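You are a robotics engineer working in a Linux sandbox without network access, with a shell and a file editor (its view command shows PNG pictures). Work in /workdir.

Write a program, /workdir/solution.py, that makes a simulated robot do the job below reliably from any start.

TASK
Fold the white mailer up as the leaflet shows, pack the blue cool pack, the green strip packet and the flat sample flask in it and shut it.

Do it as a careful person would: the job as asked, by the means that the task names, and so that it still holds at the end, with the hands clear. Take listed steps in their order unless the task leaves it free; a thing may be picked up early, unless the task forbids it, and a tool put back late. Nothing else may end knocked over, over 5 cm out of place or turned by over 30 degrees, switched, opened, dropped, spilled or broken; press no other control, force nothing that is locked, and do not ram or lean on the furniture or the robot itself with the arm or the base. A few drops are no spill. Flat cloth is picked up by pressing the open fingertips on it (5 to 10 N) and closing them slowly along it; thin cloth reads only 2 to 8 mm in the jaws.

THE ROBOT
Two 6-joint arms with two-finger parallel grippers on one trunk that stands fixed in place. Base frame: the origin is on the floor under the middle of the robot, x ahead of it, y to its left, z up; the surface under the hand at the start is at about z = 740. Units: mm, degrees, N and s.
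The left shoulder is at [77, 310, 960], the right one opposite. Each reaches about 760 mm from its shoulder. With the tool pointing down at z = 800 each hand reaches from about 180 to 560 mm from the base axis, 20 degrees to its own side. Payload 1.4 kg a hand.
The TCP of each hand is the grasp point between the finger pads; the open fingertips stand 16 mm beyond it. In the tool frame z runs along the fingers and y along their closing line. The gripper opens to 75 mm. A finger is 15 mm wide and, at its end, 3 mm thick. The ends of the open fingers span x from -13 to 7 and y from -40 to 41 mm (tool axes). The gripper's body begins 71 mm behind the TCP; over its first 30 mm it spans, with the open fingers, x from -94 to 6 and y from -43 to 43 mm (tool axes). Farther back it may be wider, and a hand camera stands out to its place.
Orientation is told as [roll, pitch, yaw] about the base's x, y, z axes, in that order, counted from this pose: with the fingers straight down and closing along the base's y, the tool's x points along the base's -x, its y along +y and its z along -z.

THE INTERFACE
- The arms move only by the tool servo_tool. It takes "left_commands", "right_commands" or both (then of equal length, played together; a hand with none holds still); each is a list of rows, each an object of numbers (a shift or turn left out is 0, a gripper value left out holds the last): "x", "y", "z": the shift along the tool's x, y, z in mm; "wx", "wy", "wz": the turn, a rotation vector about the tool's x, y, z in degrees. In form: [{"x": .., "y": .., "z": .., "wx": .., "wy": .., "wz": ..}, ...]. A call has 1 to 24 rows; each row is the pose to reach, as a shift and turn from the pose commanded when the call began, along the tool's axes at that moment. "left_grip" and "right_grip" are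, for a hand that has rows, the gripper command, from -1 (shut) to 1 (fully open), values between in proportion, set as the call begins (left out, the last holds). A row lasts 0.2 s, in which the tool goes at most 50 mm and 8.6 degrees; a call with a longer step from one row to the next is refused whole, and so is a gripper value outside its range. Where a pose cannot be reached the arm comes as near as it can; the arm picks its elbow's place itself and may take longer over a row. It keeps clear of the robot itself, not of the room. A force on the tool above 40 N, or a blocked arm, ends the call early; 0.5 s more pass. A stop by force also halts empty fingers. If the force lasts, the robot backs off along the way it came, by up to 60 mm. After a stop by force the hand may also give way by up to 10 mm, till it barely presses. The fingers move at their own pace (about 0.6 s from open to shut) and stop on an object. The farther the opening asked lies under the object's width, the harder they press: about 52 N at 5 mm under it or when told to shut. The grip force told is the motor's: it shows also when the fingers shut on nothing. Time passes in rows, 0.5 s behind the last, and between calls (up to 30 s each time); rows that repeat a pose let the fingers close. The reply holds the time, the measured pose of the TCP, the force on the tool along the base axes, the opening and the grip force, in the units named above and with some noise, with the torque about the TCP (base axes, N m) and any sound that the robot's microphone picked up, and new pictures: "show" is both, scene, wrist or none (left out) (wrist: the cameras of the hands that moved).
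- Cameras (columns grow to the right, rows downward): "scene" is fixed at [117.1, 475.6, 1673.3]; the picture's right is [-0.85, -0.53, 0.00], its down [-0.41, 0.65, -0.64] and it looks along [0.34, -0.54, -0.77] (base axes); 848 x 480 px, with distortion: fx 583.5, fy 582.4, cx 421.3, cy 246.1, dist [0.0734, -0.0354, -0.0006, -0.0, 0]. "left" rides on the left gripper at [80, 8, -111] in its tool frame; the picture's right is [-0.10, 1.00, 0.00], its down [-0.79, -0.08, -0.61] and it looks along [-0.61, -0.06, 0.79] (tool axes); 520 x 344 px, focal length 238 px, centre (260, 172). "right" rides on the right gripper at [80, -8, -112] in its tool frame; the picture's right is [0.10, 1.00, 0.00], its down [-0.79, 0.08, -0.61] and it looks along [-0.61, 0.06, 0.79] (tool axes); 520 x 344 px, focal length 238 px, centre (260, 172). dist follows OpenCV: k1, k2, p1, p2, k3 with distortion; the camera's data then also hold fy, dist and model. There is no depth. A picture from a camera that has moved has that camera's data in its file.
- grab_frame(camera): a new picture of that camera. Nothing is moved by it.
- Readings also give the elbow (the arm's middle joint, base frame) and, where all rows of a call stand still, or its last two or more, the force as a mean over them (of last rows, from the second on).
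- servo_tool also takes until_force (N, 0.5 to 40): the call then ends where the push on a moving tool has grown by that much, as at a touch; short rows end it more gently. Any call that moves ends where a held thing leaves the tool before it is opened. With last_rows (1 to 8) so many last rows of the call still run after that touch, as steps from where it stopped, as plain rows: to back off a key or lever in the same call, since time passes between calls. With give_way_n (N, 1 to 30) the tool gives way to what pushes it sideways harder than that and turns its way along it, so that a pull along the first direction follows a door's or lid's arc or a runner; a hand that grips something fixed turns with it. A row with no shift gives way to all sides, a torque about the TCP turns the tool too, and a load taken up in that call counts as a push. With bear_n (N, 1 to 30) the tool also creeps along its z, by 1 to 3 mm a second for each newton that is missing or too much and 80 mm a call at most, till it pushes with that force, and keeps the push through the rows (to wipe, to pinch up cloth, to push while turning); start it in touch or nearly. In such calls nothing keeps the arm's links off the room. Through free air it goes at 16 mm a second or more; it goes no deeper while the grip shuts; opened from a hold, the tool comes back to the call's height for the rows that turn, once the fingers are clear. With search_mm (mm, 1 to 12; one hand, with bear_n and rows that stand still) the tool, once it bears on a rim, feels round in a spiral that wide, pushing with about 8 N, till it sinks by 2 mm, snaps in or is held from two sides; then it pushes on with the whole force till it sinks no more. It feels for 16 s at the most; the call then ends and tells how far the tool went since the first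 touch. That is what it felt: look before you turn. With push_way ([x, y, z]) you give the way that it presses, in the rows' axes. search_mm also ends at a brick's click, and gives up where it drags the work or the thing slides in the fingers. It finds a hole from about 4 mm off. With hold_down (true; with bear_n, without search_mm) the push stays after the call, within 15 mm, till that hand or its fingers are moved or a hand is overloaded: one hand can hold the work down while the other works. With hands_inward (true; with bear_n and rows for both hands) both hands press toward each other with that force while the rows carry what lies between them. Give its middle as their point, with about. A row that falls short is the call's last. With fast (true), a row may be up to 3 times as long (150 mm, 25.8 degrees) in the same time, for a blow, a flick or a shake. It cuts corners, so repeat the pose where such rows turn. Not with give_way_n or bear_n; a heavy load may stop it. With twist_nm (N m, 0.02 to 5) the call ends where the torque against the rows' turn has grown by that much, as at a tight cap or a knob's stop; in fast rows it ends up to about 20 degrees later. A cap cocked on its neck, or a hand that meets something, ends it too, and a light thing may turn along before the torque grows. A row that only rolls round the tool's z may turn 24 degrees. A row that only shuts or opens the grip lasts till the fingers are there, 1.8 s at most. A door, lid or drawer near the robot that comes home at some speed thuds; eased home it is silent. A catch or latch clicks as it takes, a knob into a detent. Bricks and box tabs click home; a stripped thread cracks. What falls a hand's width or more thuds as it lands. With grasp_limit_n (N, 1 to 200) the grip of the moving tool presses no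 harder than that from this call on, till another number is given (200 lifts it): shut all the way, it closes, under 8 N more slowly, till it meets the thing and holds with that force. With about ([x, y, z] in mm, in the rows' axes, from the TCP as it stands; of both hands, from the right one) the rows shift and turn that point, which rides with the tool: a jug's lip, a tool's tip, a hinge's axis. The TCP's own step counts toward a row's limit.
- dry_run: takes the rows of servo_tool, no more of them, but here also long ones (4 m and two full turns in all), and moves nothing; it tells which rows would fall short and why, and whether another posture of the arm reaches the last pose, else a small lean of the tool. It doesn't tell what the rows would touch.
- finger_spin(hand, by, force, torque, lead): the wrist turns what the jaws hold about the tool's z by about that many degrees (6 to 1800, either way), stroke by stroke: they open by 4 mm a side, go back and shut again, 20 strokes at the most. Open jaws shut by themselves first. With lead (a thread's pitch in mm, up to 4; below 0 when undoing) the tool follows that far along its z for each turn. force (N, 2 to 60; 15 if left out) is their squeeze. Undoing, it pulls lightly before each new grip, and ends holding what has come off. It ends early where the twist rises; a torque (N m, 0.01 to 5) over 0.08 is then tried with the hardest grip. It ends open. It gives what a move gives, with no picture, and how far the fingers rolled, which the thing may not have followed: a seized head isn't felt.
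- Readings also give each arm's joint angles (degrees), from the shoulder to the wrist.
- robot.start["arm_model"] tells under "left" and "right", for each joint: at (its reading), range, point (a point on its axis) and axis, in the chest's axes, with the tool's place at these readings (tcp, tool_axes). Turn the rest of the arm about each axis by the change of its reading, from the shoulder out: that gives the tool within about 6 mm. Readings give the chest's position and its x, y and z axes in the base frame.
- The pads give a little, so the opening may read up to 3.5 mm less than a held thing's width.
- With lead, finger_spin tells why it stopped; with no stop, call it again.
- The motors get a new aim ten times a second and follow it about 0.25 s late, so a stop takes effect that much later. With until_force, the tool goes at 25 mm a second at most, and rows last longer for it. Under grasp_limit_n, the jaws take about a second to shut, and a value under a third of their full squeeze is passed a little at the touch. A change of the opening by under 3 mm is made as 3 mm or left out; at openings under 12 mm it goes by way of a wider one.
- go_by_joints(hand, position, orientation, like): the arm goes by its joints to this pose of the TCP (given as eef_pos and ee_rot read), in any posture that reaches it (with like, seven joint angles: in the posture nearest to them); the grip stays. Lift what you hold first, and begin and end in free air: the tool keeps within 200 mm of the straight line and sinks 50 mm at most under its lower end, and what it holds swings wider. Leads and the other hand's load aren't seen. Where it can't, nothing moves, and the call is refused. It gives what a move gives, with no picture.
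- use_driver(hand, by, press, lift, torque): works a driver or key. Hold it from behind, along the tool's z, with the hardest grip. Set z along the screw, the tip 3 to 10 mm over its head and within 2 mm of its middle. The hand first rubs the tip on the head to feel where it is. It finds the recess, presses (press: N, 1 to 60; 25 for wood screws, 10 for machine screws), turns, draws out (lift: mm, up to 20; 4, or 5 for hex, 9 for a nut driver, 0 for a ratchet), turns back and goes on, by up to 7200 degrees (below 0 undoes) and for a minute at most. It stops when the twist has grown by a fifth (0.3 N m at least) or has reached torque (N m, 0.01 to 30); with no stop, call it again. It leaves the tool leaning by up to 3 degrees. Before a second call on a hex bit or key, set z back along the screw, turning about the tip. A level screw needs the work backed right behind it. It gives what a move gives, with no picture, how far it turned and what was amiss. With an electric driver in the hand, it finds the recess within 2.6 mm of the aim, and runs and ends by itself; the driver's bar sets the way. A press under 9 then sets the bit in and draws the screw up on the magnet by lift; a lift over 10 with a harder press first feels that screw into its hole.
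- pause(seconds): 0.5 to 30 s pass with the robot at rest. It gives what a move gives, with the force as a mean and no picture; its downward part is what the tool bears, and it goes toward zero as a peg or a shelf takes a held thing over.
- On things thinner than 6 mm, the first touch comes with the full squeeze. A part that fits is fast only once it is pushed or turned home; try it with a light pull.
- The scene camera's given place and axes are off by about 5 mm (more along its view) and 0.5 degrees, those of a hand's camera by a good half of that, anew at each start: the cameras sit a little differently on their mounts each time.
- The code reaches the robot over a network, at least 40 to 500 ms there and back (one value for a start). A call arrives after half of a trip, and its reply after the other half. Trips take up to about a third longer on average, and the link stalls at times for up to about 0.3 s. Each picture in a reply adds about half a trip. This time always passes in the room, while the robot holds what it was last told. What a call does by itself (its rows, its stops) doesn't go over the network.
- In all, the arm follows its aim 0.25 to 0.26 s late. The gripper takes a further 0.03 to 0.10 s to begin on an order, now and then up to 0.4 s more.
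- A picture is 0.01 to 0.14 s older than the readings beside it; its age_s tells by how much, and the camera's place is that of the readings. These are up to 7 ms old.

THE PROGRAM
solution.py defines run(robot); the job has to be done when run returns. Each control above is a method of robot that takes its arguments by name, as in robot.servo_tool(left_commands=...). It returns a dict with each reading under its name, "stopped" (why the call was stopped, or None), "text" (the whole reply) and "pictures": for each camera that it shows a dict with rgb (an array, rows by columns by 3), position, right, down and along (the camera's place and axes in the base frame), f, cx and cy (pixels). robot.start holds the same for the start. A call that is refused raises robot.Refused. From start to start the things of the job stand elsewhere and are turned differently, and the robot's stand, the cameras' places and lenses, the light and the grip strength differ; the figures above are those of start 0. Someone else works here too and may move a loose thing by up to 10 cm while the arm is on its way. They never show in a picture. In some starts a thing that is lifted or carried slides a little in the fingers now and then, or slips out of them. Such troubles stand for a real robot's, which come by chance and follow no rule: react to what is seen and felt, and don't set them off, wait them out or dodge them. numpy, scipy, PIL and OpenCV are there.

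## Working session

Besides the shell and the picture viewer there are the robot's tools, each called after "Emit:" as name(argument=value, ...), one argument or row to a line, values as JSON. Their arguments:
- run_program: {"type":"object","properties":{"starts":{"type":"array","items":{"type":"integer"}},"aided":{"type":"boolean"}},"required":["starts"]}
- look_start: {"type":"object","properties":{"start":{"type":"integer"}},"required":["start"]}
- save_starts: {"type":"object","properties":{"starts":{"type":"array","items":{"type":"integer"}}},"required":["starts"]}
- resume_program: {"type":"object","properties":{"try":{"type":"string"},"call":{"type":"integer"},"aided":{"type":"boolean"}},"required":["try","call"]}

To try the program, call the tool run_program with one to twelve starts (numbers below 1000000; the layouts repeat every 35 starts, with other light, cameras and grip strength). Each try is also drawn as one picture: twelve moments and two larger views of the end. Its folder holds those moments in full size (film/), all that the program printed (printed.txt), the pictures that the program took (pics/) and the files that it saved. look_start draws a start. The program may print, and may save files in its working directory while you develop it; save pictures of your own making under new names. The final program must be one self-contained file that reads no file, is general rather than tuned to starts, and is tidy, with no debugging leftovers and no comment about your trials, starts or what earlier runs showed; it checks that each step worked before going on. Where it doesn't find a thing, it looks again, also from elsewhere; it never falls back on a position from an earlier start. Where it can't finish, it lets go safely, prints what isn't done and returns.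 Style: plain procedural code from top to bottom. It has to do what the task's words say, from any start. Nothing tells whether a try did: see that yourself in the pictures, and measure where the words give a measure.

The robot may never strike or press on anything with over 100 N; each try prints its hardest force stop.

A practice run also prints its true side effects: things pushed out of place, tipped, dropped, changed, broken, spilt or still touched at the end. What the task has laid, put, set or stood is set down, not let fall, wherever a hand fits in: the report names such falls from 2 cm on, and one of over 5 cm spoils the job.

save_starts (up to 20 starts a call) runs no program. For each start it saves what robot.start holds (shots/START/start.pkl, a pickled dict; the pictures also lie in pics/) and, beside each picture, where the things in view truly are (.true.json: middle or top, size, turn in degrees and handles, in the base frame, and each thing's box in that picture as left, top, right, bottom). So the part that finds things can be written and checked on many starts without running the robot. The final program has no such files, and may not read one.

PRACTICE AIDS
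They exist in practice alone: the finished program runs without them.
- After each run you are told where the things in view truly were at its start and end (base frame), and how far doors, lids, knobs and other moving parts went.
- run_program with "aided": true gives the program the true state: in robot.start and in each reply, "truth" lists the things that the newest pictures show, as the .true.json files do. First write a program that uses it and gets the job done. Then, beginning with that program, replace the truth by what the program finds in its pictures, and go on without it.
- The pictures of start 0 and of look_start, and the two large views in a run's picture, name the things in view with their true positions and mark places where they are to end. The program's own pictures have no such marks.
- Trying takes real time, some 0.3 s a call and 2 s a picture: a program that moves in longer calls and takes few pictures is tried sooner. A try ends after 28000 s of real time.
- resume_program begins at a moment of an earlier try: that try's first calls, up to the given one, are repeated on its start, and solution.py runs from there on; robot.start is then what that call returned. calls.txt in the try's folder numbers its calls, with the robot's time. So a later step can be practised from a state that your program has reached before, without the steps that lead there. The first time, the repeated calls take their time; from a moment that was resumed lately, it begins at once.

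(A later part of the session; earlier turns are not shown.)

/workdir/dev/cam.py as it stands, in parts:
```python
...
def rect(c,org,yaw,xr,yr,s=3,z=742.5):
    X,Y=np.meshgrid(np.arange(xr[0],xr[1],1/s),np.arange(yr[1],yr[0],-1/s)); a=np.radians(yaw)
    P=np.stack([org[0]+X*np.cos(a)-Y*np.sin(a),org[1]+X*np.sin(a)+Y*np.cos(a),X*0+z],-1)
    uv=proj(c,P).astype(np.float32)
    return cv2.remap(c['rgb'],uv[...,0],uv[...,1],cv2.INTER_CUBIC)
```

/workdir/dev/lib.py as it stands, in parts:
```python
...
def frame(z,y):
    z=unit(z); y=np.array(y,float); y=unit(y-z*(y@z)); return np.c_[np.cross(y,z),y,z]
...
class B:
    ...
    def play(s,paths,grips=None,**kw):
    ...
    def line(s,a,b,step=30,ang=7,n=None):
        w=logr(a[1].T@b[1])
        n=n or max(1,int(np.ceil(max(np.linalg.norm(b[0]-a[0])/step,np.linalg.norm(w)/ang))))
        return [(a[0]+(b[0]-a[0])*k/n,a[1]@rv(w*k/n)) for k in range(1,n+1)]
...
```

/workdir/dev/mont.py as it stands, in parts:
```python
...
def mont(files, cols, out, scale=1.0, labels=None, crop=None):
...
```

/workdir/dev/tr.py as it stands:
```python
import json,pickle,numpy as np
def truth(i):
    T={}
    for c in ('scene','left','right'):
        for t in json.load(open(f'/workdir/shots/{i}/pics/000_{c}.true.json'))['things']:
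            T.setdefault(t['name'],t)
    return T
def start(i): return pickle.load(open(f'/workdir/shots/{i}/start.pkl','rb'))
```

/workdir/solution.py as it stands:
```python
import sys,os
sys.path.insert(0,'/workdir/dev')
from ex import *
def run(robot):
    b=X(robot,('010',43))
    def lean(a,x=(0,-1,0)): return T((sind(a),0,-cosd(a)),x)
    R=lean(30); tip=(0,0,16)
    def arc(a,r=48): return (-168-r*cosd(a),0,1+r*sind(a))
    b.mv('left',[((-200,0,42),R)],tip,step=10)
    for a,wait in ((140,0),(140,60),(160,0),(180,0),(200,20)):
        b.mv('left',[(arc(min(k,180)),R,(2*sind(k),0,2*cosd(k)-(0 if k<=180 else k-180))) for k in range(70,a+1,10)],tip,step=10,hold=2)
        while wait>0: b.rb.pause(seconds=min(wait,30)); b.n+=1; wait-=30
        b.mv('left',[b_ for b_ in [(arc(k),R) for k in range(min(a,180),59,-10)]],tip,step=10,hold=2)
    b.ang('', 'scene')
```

```bash
cd /workdir/runs; stat -c '%y %n' 011*/solution.py 011*/st/4[4-7].pkl 011*/st/5*.pkl 011*/film.png | cut -c12-20,36-; tail -15 011*/calls.txt | tr '\n' ';'; cd ../dev
python3 -c "
from tr import *; from cam import *; from mont import mont
ims=[]
for i in range(35):
    c=start(i)['pictures']['scene']
    im=rect(c,(0,0),-90,(-620,620),(130,1000),.25,740)[:,:,::-1].copy()
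    for x in (300,400): cv2.line(im,(0,int((1000-x)*.25)),(400,int((1000-x)*.25)),(255,200,0),1)
    cv2.line(im,(155,0),(155,300),(255,200,0),1)
    ims.append(im)
mont(ims,6,'z.png',1,list(range(35)))
"
```

```text
01:42:22. 011_start27/solution.py
01:46:47. 011_start27/st/44.pkl
01:46:56. 011_start27/st/45.pkl
01:47:08. 011_start27/st/46.pkl
01:47:19. 011_start27/st/47.pkl
01:51:32. 011_start27/st/50.pkl
01:51:47. 011_start27/st/51.pkl
01:52:02. 011_start27/st/52.pkl
01:52:17. 011_start27/st/53.pkl
01:52:33. 011_start27/st/54.pkl
01:52:55. 011_start27/st/55.pkl
01:54:34. 011_start27/st/57.pkl
01:54:35. 011_start27/st/58.pkl
00:00:00. 011_start27/film.png
44 115.7 s servo_tool;45 118.6 s servo_tool;46 121.4 s servo_tool;47 124.1 s servo_tool;48 154.7 s pause;49 185.2 s pause;50 188.0 s servo_tool;51 191.1 s servo_tool;52 194.3 s servo_tool;53 197.8 s servo_tool;54 201.4 s servo_tool;55 206.5 s servo_tool;56 227.1 s pause;57 231.8 s servo_tool;58 231.9 s grab_frame;
```

View /workdir/dev/z.png

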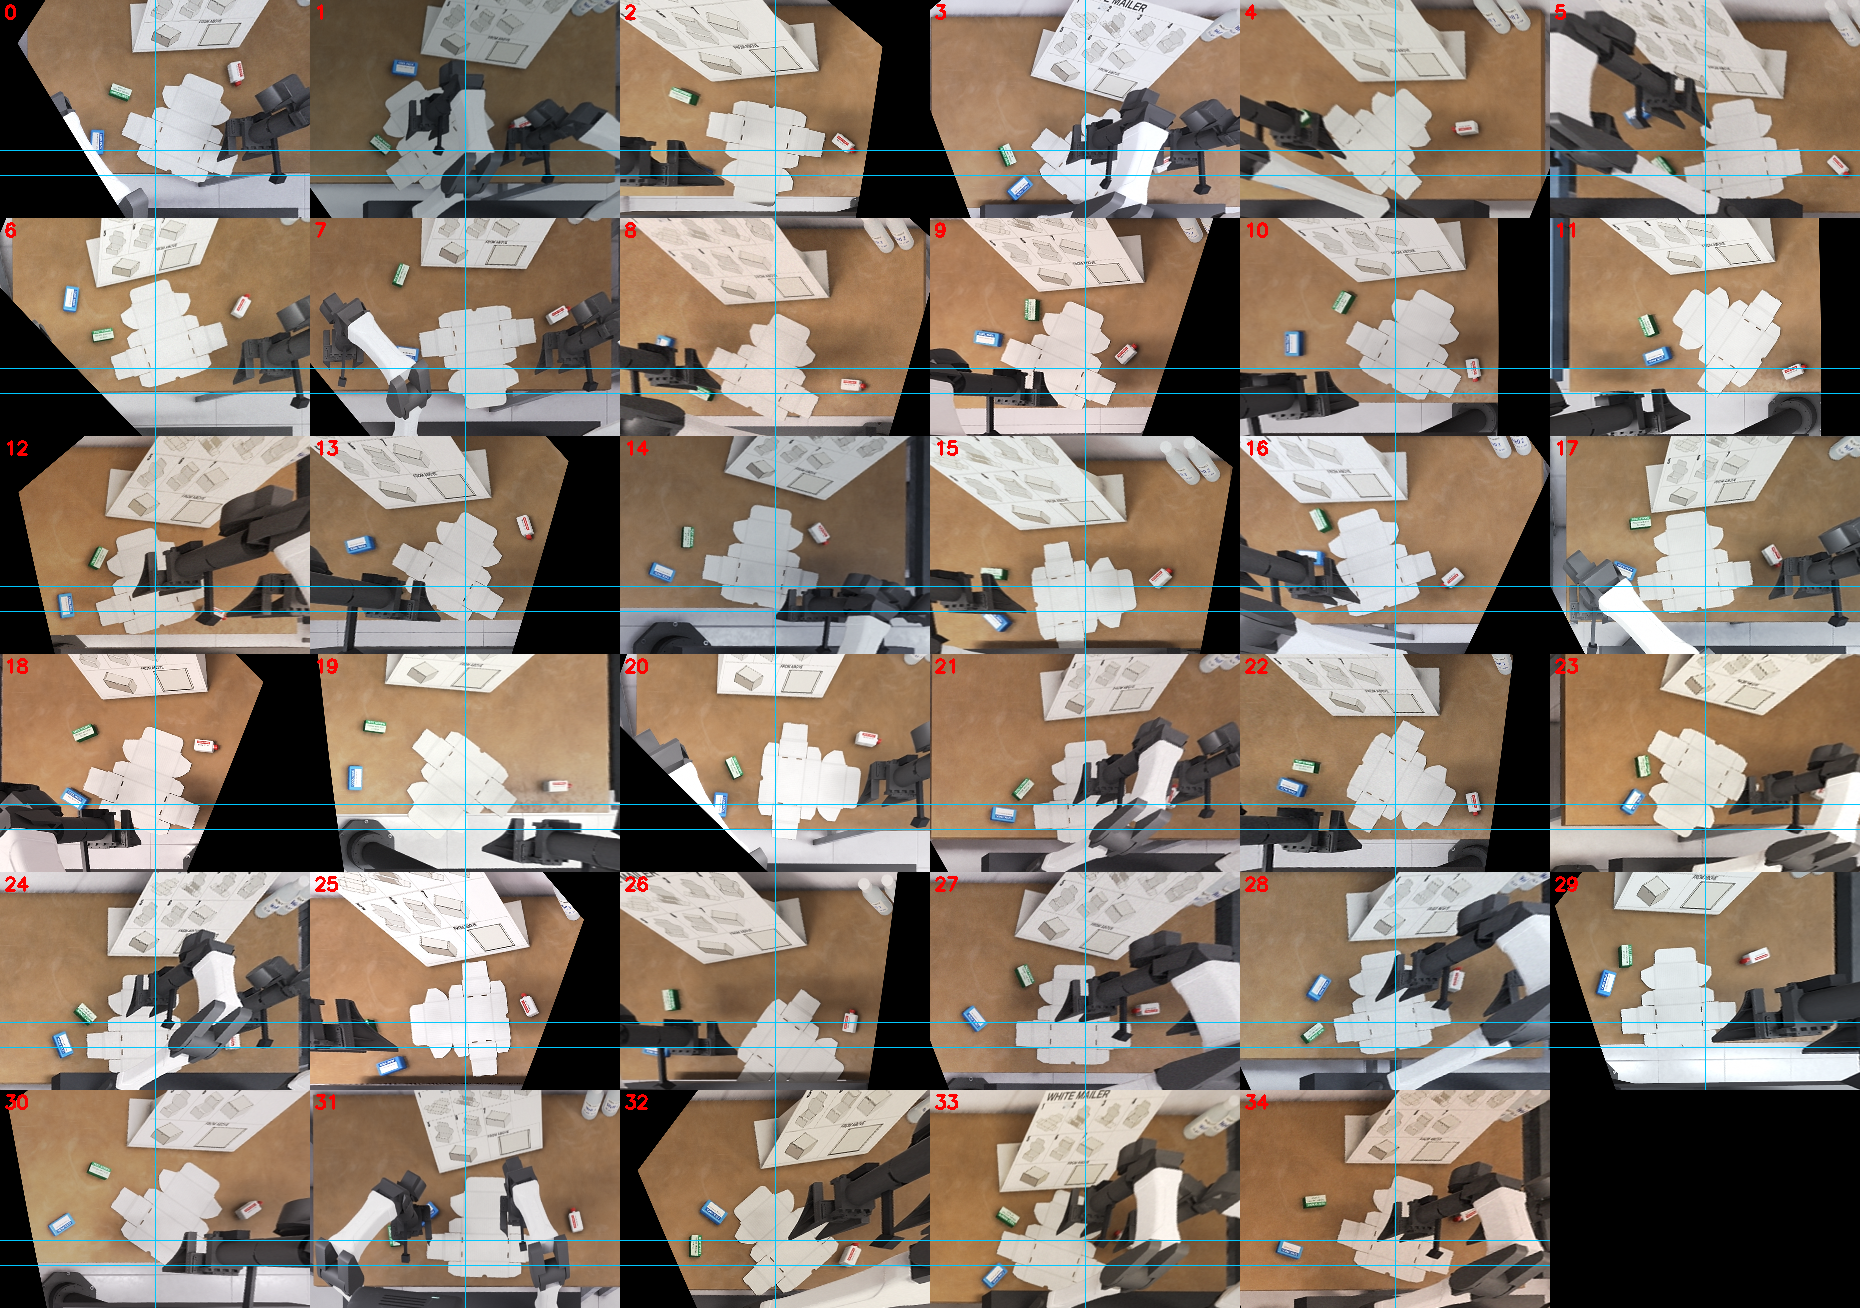

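```bash
cd /workdir/runs; stat -c '%y %n' 003*/solution.py 004*/solution.py 004*/log.pkl 004*/printed.txt 005*/solution.py 005*/log.txt 006*/solution.py 006*/log.txt 007*/solution.py 007*/log.txt 007*/st/11.pkl 010*/solution.py 010*/st/28.pkl 010*/log.txt | cut -c12-20,36-; cat 004_start27/calls.txt | sed -n '1,12p' | tr '\n' ';'
```

```text
00:29:11. 003_start27/solution.py
00:31:57. 004_start21/solution.py
00:31:58. 004_start27/solution.py
00:34:34. 004_start21/log.pkl
00:34:26. 004_start27/log.pkl
00:34:29. 004_start21/printed.txt
00:34:22. 004_start27/printed.txt
00:41:22. 005_start27/solution.py
00:43:27. 005_start27/log.txt
00:45:07. 006_start27/solution.py
00:46:44. 006_start27/log.txt
01:11:16. 007_start27/solution.py
01:15:30. 007_start27/log.txt
01:11:47. 007_start27/st/11.pkl
01:25:27. 010_start27/solution.py
01:27:07. 010_start27/st/28.pkl
01:30:58. 010_start27/log.txt
1 2.6 s servo_tool;2 5.7 s servo_tool;3 6.7 s servo_tool;4 6.7 s grab_frame;5 8.3 s servo_tool;6 9.2 s servo_tool;7 9.3 s grab_frame;8 11.3 s servo_tool;9 12.2 s servo_tool;10 12.3 s grab_frame;11 13.6 s servo_tool;12 14.6 s servo_tool;
```

```bash
cd /workdir/dev
cat > main.py <<'E'
"""Fold the white mailer, pack the cool pack, the strip packet and the flask in it, and shut it."""
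from collections import namedtuple
from types import SimpleNamespace

import cv2
import numpy as np
from scipy.spatial.transform import Rotation

TABLE = 740.0
LEFT, RIGHT = -1, 1
NAME = {LEFT: "left", RIGHT: "right"}
S = SimpleNamespace()


class Failed(Exception):
    pass


# ---------------------------------------------------------------- geometry

def vec(*v):
    return np.array(v, float)


def unit(v):
    v = np.array(v, float)
    return v / np.linalg.norm(v)


def sin(a):
    return np.sin(np.radians(a))


def cos(a):
    return np.cos(np.radians(a))


def atan(y, x):
    return np.degrees(np.arctan2(y, x))


def wrap(a):
    return (a + 180) % 360 - 180


def turn(v):
    """Rotation matrix of a rotation vector in degrees."""
    return cv2.Rodrigues(np.radians(np.array(v, float)))[0]


def turn_of(R):
    return np.degrees(Rotation.from_matrix(R).as_rotvec())


def rx(a):
    return turn((a, 0, 0))


def ry(a):
    return turn((0, a, 0))


def rz(a):
    return turn((0, 0, a))


def attitude(along, camera):
    """Tool axes with the fingers pointing along one direction and the camera's side facing another."""
    z = unit(along)
    x = unit(vec(*camera) - z * (z @ vec(*camera)))
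    return np.c_[x, np.cross(z, x), z]


def leaning(heading, lean, roll=0):
    """Fingers that point down and by `lean` toward `heading`; with no roll the camera trails."""
    return rz(heading) @ ry(-lean) @ rz(roll) @ DOWN


DOWN = np.diag([-1.0, 1.0, -1.0])

# ---------------------------------------------------------------- the arms

LOW = vec(-148, -88, 2, -88, 2, -118)
HIGH = vec(173, 118, 175, 88, 178, 118)
STIFFNESS = vec(60, 68, 60, 12, 11.3, 9)  # N m per radian
FRICTION = vec(.3, .5, .5, .4, .4, .3)  # degrees by which a joint trails its command
FLANGE = np.array([[0, 0, 1.0], [0, 1, 0], [-1, 0, 0]])
TIP = vec(0, 0, 16)


def shoulder(hand):
    return vec(60, -300 * hand, 960)


def chain(hand, q):
    """The tool's place and axes, and a point and the axis of each joint."""
    R = rz(hand * q[0])
    p0 = shoulder(hand)
    p1 = p0 + R @ vec(20, 0, 0)
    axes = [vec(0, 0, hand)] + [R[:, 1]] * 3
    R = R @ ry(q[1])
    p2 = p1 + R @ vec(0, 0, 264)
    R = R @ ry(q[2] - 90)
    p3 = p2 + R @ vec(245, 0, 60)
    R = R @ ry(q[3])
    p4 = p3 + R @ vec(74, 0, 0)
    axes.append(-hand * R[:, 2])
    R = R @ rz(-hand * (q[4] - 90))
    axes.append(hand * R[:, 0])
    R = R @ rx(hand * q[5])
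    return p4 + R @ vec(166.3, 0, -44), R @ FLANGE, np.array([p0, p1, p2, p3, p4, p4]), np.array(axes)


def joints(hand, p, R):
    """Joint angles for a tool pose, and how many degrees they keep from their limits."""
    w = p - R @ vec(44, 0, 166.3) - shoulder(hand)
    azimuth = atan(w[1], w[0])
    M = rz(-azimuth) @ R @ FLANGE.T
    swing = np.degrees(np.arcsin(np.clip(M[1, 0], -1, 1)))
    pitch = wrap(atan(-M[2, 0], M[0, 0]) - 90) + 90
    N = (ry(pitch) @ rz(swing)).T @ M
    u, v = np.hypot(w[0], w[1]) - 20 - 74 * cos(pitch), w[2] + 74 * sin(pitch)
    span, upper, fore = np.hypot(u, v), 264, np.hypot(245, 60)
    bend = np.degrees(np.arccos(np.clip((span ** 2 - upper ** 2 - fore ** 2) / (2 * upper * fore), -1, 1)))
    lift = atan(u, v) - atan(fore * sin(bend), upper + fore * cos(bend))
    elbow = bend + atan(60, 245)
    q = vec(hand * azimuth, lift, elbow, pitch - lift - elbow + 90, 90 - hand * swing, hand * atan(N[2, 1], N[1, 1]))
    return q, min((q - LOW).min(), (HIGH - q).min(), (upper + fore - span) / 2)


def read_pose(hand):
    R = Rotation.from_euler("xyz", S.reply[NAME[hand] + "_ee_rot"], degrees=True).as_matrix() @ DOWN
    return vec(*S.reply[NAME[hand] + "_eef_pos"]), R


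def read_joints(hand):
    return joints(hand, *read_pose(hand))[0]


def joint_error(hand):
    """True minus read joint angles: the joints' offsets and the first joint's play."""
    return S.offset[hand] + vec(S.play[hand] * S.slack[hand], 0, 0, 0, 0, 0)


def true_pose(hand):
    return chain(hand, read_joints(hand) + joint_error(hand))[:2]


def width(hand):
    return S.reply[NAME[hand] + "_width"]


# A waypoint: where a point of the tool is to be, the tool's axes, the force that it is to exert,
# that point in tool axes, and the longest step of a row on the way there.
Way = namedtuple("Way", "at R force point step")


def way(at, R, force=(0, 0, 0), point=TIP, step=45):
    return Way(vec(*at), R, vec(*force), vec(*point), step)


def box_way(at, R, force=(0, 0, 0), point=TIP, step=45):
    """The same, given in the mailer's frame."""
    M = rz(S.box[2])
    return way(from_box(at), M @ R, M @ vec(*force), point, step)


def from_box(at):
    return vec(S.box[0], S.box[1], TABLE) + rz(S.box[2]) @ vec(*at)


def to_box(at):
    return rz(-S.box[2]) @ (at - vec(S.box[0], S.box[1], TABLE))


def point_now(hand, point=TIP):
    p, R = true_pose(hand)
    return p + R @ vec(*point)


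def way_joints(hand, w):
    return joints(hand, w.at - w.R @ w.point, w.R)


def between(a, b, n):
    start = a.at + a.R @ (b.point - a.point)
    spin = turn_of(a.R.T @ b.R)
    return [Way(start + (b.at - start) * t, a.R @ turn(spin * t), a.force + (b.force - a.force) * t, b.point, b.step)
            for t in np.arange(1, n + 1) / n]


def rows_between(a, b):
    far = np.linalg.norm(b.at - a.at - a.R @ (b.point - a.point)) + 3 * np.linalg.norm(b.force - a.force)
    spin = np.linalg.norm(turn_of(a.R.T @ b.R))
    return between(a, b, max(1, int(np.ceil(max(far / b.step, spin / (15 if b.step >= 30 else 8)) - .01))))


def command_for(hand, w):
    """The pose to command so that the soft, rubbing, miscalibrated arm gets to a waypoint with its force."""
    q = way_joints(hand, w)[0]
    points, axes = chain(hand, q)[2:]
    give = np.degrees(np.cross(axes, (w.at - points) / 1000) @ w.force / STIFFNESS)
    S.drift[hand] = np.clip(S.drift[hand] + (q - S.last_joints[hand]) / .4, -1, 1)
    S.last_joints[hand] = q
    S.slack[hand] = np.clip(-S.drift[hand][0] - give[0] / .15, -1, 1)
    q = q + give + FRICTION * S.drift[hand] - joint_error(hand)
    if w.force.any():
        q[2] = max(q[2], 20)
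    return chain(hand, np.clip(q, np.maximum(LOW + 1, (-200, -200, 18, -200, -200, -200)), HIGH - 1))[:2]


def move(ways, grips=None, dwell=0, **options):
    """Takes each hand through its waypoints, all hands together; grips are openings in mm."""
    paths = {}
    for hand, hand_ways in ways.items():
        paths[hand] = []
        for w in hand_ways:
            for row in rows_between(S.aim[hand], w):
                paths[hand].append(command_for(hand, row))
            S.aim[hand] = w
    for hand in grips or {}:
        paths.setdefault(hand, [])
    count = max(1, max(len(path) for path in paths.values()) + dwell)
    for hand, path in paths.items():
        path += [path[-1] if path else S.command[hand]] * (count - len(path))
    for first in range(0, count, 24):
        call, fast = dict(options), False
        for hand, path in paths.items():
            p0, R0 = S.command[hand]
            rows = []
            for p, R in path[first:first + 24]:
                fast |= np.linalg.norm(p - S.command[hand][0]) > 48
                fast |= np.linalg.norm(turn_of(S.command[hand][1].T @ R)) > 8.4
                rows.append(dict(zip(("x", "y", "z", "wx", "wy", "wz"), map(float, (*R0.T @ (p - p0), *turn_of(R0.T @ R))))))
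                S.command[hand] = p, R
            call[NAME[hand] + "_commands"] = rows
            if hand in (grips or {}):
                call[NAME[hand] + "_grip"] = float(np.clip(grips[hand] / 37.5 - 1, -1, 1))
        if fast:
            call["fast"] = True
        S.reply = S.robot.servo_tool(**call)
        S.heard += S.reply["text"]
        if S.reply["stopped"]:
            for hand in paths:
                take_pose_as_aim(hand)
            return False
    return True


def take_pose_as_aim(hand):
    S.command[hand] = read_pose(hand)
    S.last_joints[hand] = read_joints(hand) + joint_error(hand)
    S.aim[hand] = way(point_now(hand), true_pose(hand)[1])


def begin(robot):
    S.robot, S.reply, S.heard = robot, robot.start, ""
    S.offset = {hand: np.zeros(6) for hand in NAME}
    S.drift = {hand: np.zeros(6) for hand in NAME}
    S.play = {hand: 0.0 for hand in NAME}
    S.slack = {hand: 0.0 for hand in NAME}
    S.command, S.aim, S.last_joints = {}, {}, {}
    S.folds = {name: 0.0 for name in PANELS if name != "base"}
    for hand in NAME:
        take_pose_as_aim(hand)


# ---------------------------------------------------------------- the mailer
# Its frame: the origin under the middle of the base, x to its right, y toward the lid.

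CARD = 2.6
Panel = namedtuple("Panel", "parent hinge axis outline")


def mirrored(half):
    return np.array(half + [(-x, y) for x, y in half[::-1] if x], float)


PANELS = {
    "base": Panel(None, (0, 0), (1, 0), mirrored([(98.2, 54), (98.2, -54)])),
    "front": Panel("base", (0, -54), (-1, 0), mirrored([(96, -54), (96, -117), (10, -117), (7, -110), (0, -107)])),
    "back": Panel("base", (0, 54), (1, 0), mirrored([(96, 117), (96, 54)])),
    "lid": Panel("back", (0, 117), (1, 0), mirrored([(88.4, 221.5), (88.4, 117)])),
    "flap": Panel("lid", (0, 221.5), (1, 0),
                  mirrored([(62, 277.5), (70, 276), (77, 271.5), (81.5, 265), (83, 257), (83, 221.5)])),
}
for side in NAME:
    ear = np.array([(95, 114.5), (120, 113), (144, 99), (144, 60), (141, 57), (95, 57)])
    for name, parent, x, outline in (
            ("front ear", "front", 95, ear[::-1] * (1, -1)),
            ("back ear", "back", 95, ear),
            ("outer", "base", 98.2, [(98.2, 55.3), (162, 55.3), (162, -55.3), (98.2, -55.3)]),
            ("top", ("outer", side), 161.2, [(161.2, 52), (168.2, 52), (168.2, -52), (161.2, -52)]),
            ("inner", ("top", side), 168.2, [(168.2, 51.8), (227.5, 49), (227.5, -49), (168.2, -51.8)]),
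            ("wing", "lid", 87, [(87, 215.8), (140.5, 196), (140.5, 164), (132, 151), (122, 139), (110, 128.5),
                                 (98, 121.5), (87, 119)])):
        PANELS[name, side] = Panel(parent, (side * x, 0), (0, -side), (np.array(outline) * (side, 1))[::side])


def panel_frames(folds):
    """For each panel, the turn and shift that take a point of the flat blank to its folded place."""
    frames = {"base": (np.eye(3), np.zeros(3))}
    for name, panel in PANELS.items():
        if panel.parent:
            R, p = frames[panel.parent]
            hinge, fold = vec(*panel.hinge, CARD / 2), turn(vec(*panel.axis, 0) * folds.get(name, 0))
            frames[name] = R @ fold, p + R @ (hinge - fold @ hinge)
    return frames


def on_panel(name, x, y, folds, above=0):
    R, p = panel_frames(folds)[name]
    return R @ vec(x, y, CARD / 2 + above) + p
E
cat > geo.py <<'E'
from main import *
from scipy.spatial import cKDTree
np.set_printoptions(precision=1,suppress=True,linewidth=170)
def boxpts(lo,hi,d=7):
    g=[np.linspace(a,b,max(2,int((b-a)/d)+1)) for a,b in zip(lo,hi)]
    P=np.stack(np.meshgrid(*g,indexing='ij'),-1).reshape(-1,3)
    return P[(np.isclose(P,lo)|np.isclose(P,hi)).any(1)]
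def cyl(a,b,r,d=9):
    a,b=vec(*a),vec(*b); z=unit(b-a); x=unit(np.cross(z,(.3,.5,.8))); y=np.cross(z,x)
    return np.array([a+(b-a)*t+r*(x*cos(k)+y*sin(k)) for t in np.linspace(0,1,int(np.linalg.norm(b-a)/d)+2) for k in np.arange(0,360,20)])
def finger(s,w):
    P=[]
    for z in np.r_[np.arange(16,-50,-3),-51,-56,-60]:
        xf=np.interp(-z,[-16,-8,28,42,50,60],[-8,-14,-45,-70,-94,-94]); t=np.interp(-z,[-16,12,52],[2,5.6,23])
        for x in np.linspace(7,xf,int((7-xf)/4)+2):
            for y in ((0,t) if xf<x<7 and z>-59 else np.linspace(0,t,int(t/4)+2)): P.append((x,s*(w/2+y),z))
    return np.array(P)
_H={}
def toolpts(w):
    w=round(w)
    if w not in _H: _H[w]={'f+':finger(1,w),'f-':finger(-1,w),'body':np.r_[boxpts((-88,-43,-101),(8,43,-60)),cyl((-44,0,-100),(-44,0,-195),31),boxpts((-95,-22,-125),(-75,22,-95))],
      'cam':np.r_[boxpts((-14,-6,-128),(78,6,-116)),boxpts((70,-22,-138),(104,22,-104))]}
    return _H[w]
def handpts(hand,w,opening):
    p=w.at-w.R@w.point; q,m=joints(hand,p,w.R); _,_,pts,ax=chain(hand,q)
    D={k:v@w.R.T+p for k,v in toolpts(opening).items()}
    up=-hand*ax[4]
    D['wrist']=np.r_[cyl(pts[4]+up*30,pts[4]+up*85,32),cyl(pts[3]-ax[3]*35,pts[3]+ax[3]*35,35)]
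    D['arm']=np.r_[cyl(pts[2],pts[3],36,15),cyl(pts[1],pts[2],36,20)]
    return D,q,m
def polydist(P,poly):
    a=poly; e=np.roll(poly,-1,0)-a; d=P[:,None,:2]-a
    t=np.clip((d*e).sum(-1)/(e*e).sum(-1),0,1); dd=np.linalg.norm(d-t[...,None]*e,axis=-1).min(1)
    c=((a[:,1]>P[:,None,1])!=(a[:,1]+e[:,1]>P[:,None,1]))&(d[...,0]<e[:,0]*d[...,1]/(e[:,1]+1e-12))
    return np.where(c.sum(1)%2==1,0,dd)
def nm(k): return k if isinstance(k,str) else 'LR'[k[1]>0]+k[0].replace(' ','')
def check(hands,folds,tag='',near=12,quiet=False):
    """hands: {hand:(way,opening)}"""
    F=panel_frames(folds); out=tag; clouds={}; worst=99
    for h,(w,o) in hands.items():
        D,q,m=handpts(h,w,o); clouds[h]=np.concatenate(list(D.values())); worst=min(worst,m)
        out+=f' | {"LR"[h>0]} m={m:.0f}'+(f' q={np.round(q).astype(int)}' if m<6 else '')
        for part,P in D.items():
            if P[:,2].min()-TABLE<near and part[0]!='f': out+=f' {part}/table={P[:,2].min()-TABLE:.0f}'
            if part!='arm':
                d=np.linalg.norm(np.maximum(0,np.c_[P[:,0]-125,np.abs(P[:,2]-895)-22]),axis=1).min()
                if d<25: out+=f' {part}/plank={d:.0f}'
            B=(P-vec(S.box[0],S.box[1],TABLE))@rz(S.box[2])
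            for k,(R,p) in F.items():
                L=(B-p)@R; L=L[np.abs(L[:,2]-1.3)<near+2]
                if not len(L) or (part[0]=='f' and abs(R[2,2]-1)<1e-3 and abs(p[2])<.1): continue
                d=np.hypot(polydist(L,PANELS[k].outline),np.maximum(0,np.abs(L[:,2]-1.3)-1.3)).min()
                if d<near: out+=f' {part}/{nm(k)}={d:.0f}'
    if len(clouds)==2:
        d=cKDTree(clouds[1]).query(clouds[-1])[0].min(); out+=f' | hands={d:.0f}'
    if not quiet: print(out)
    return worst
def draw(hands,folds,views=((0,90),(0,15)),size=330,scale=.62,centre=(0,20,60)):
    ims=[]; F=panel_frames(folds)
    for az,el in views:
        V=np.array([[cos(az),sin(az),0],[-sin(az)*sin(el),cos(az)*sin(el),cos(el)],[sin(az)*cos(el),-cos(az)*cos(el),sin(el)]])
        im=np.full((size,size,3),255,np.uint8); pr=lambda P:(((P-vec(*centre))@V.T)[:,:2]*(scale,-scale)+size/2).astype(np.int32)
        for h,(w,o) in hands.items():
            for part,P in handpts(h,w,o)[0].items():
                col={'f':(0,0,200) if h<0 else (200,0,0),'c':(0,160,0)}.get(part[0],(170,170,170))
                for u,v in pr((P-vec(S.box[0],S.box[1],TABLE))@rz(S.box[2])):
                    if 0<=u<size and 0<=v<size: im[v,u]=col
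        for k,(R,p) in F.items():
            o=PANELS[k].outline; cv2.polylines(im,[pr(np.c_[o,np.full(len(o),1.3)]@R.T+p)],True,(0,0,0),1)
        ims.append(im)
    return np.concatenate(ims,0)
E
cat > d1.py <<'E'
from geo import *
# pose W: first lift of the back wall + sweep
def lift(th):
    return box_way(on_panel('back',-120,205,{'back':th}),leaning(-75,5,90+0))
def sweep(th):
    n=vec(0,-sin(th),cos(th)); r=vec(0,cos(th),sin(th))
    beta=np.interp(th,[30,90,160],[-20,15,35]); dn=np.interp(th,[30,90,160],[10,30,10])
    z=vec(1,0,0)*cos(beta)*cos(dn)+n*sin(beta)-r*sin(dn)
    return box_way(on_panel('back',-55,240,{'back':th},-4),attitude(z,-r))
for xc in (350,440):
  for yaw in (-60,-45,-30):
    S.box=vec(xc,-20,yaw)
    print(xc,yaw,'lift',[round(way_joints(-1,box_way(on_panel('back',-120,205,{'back':th}),leaning(-75,5,r)))[1]) for r in (90,-90) for th in (0,30,60)],
      'sweep',[round(way_joints(-1,sweep(th))[1]) for th in (30,60,90,120,160)])
E
python3 d1.py
```

```text
350 -60 lift [31, 25, 20, -27, -29, -36] sweep [37, 31, 42, 24, 17]
350 -45 lift [47, 35, 28, -42, -45, -54] sweep [35, 28, 33, 25, 32]
350 -30 lift [57, 43, 33, -60, -60, -47] sweep [13, 11, 26, 32, 50]
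440 -60 lift [-12, -10, -6, -25, -27, -32] sweep [36, 30, 39, 40, 25]
440 -45 lift [18, 18, 15, -39, -42, -49] sweep [47, 43, 51, 37, 37]
440 -30 lift [44, 32, 24, -56, -60, -55] sweep [32, 31, 41, 41, 54]
```

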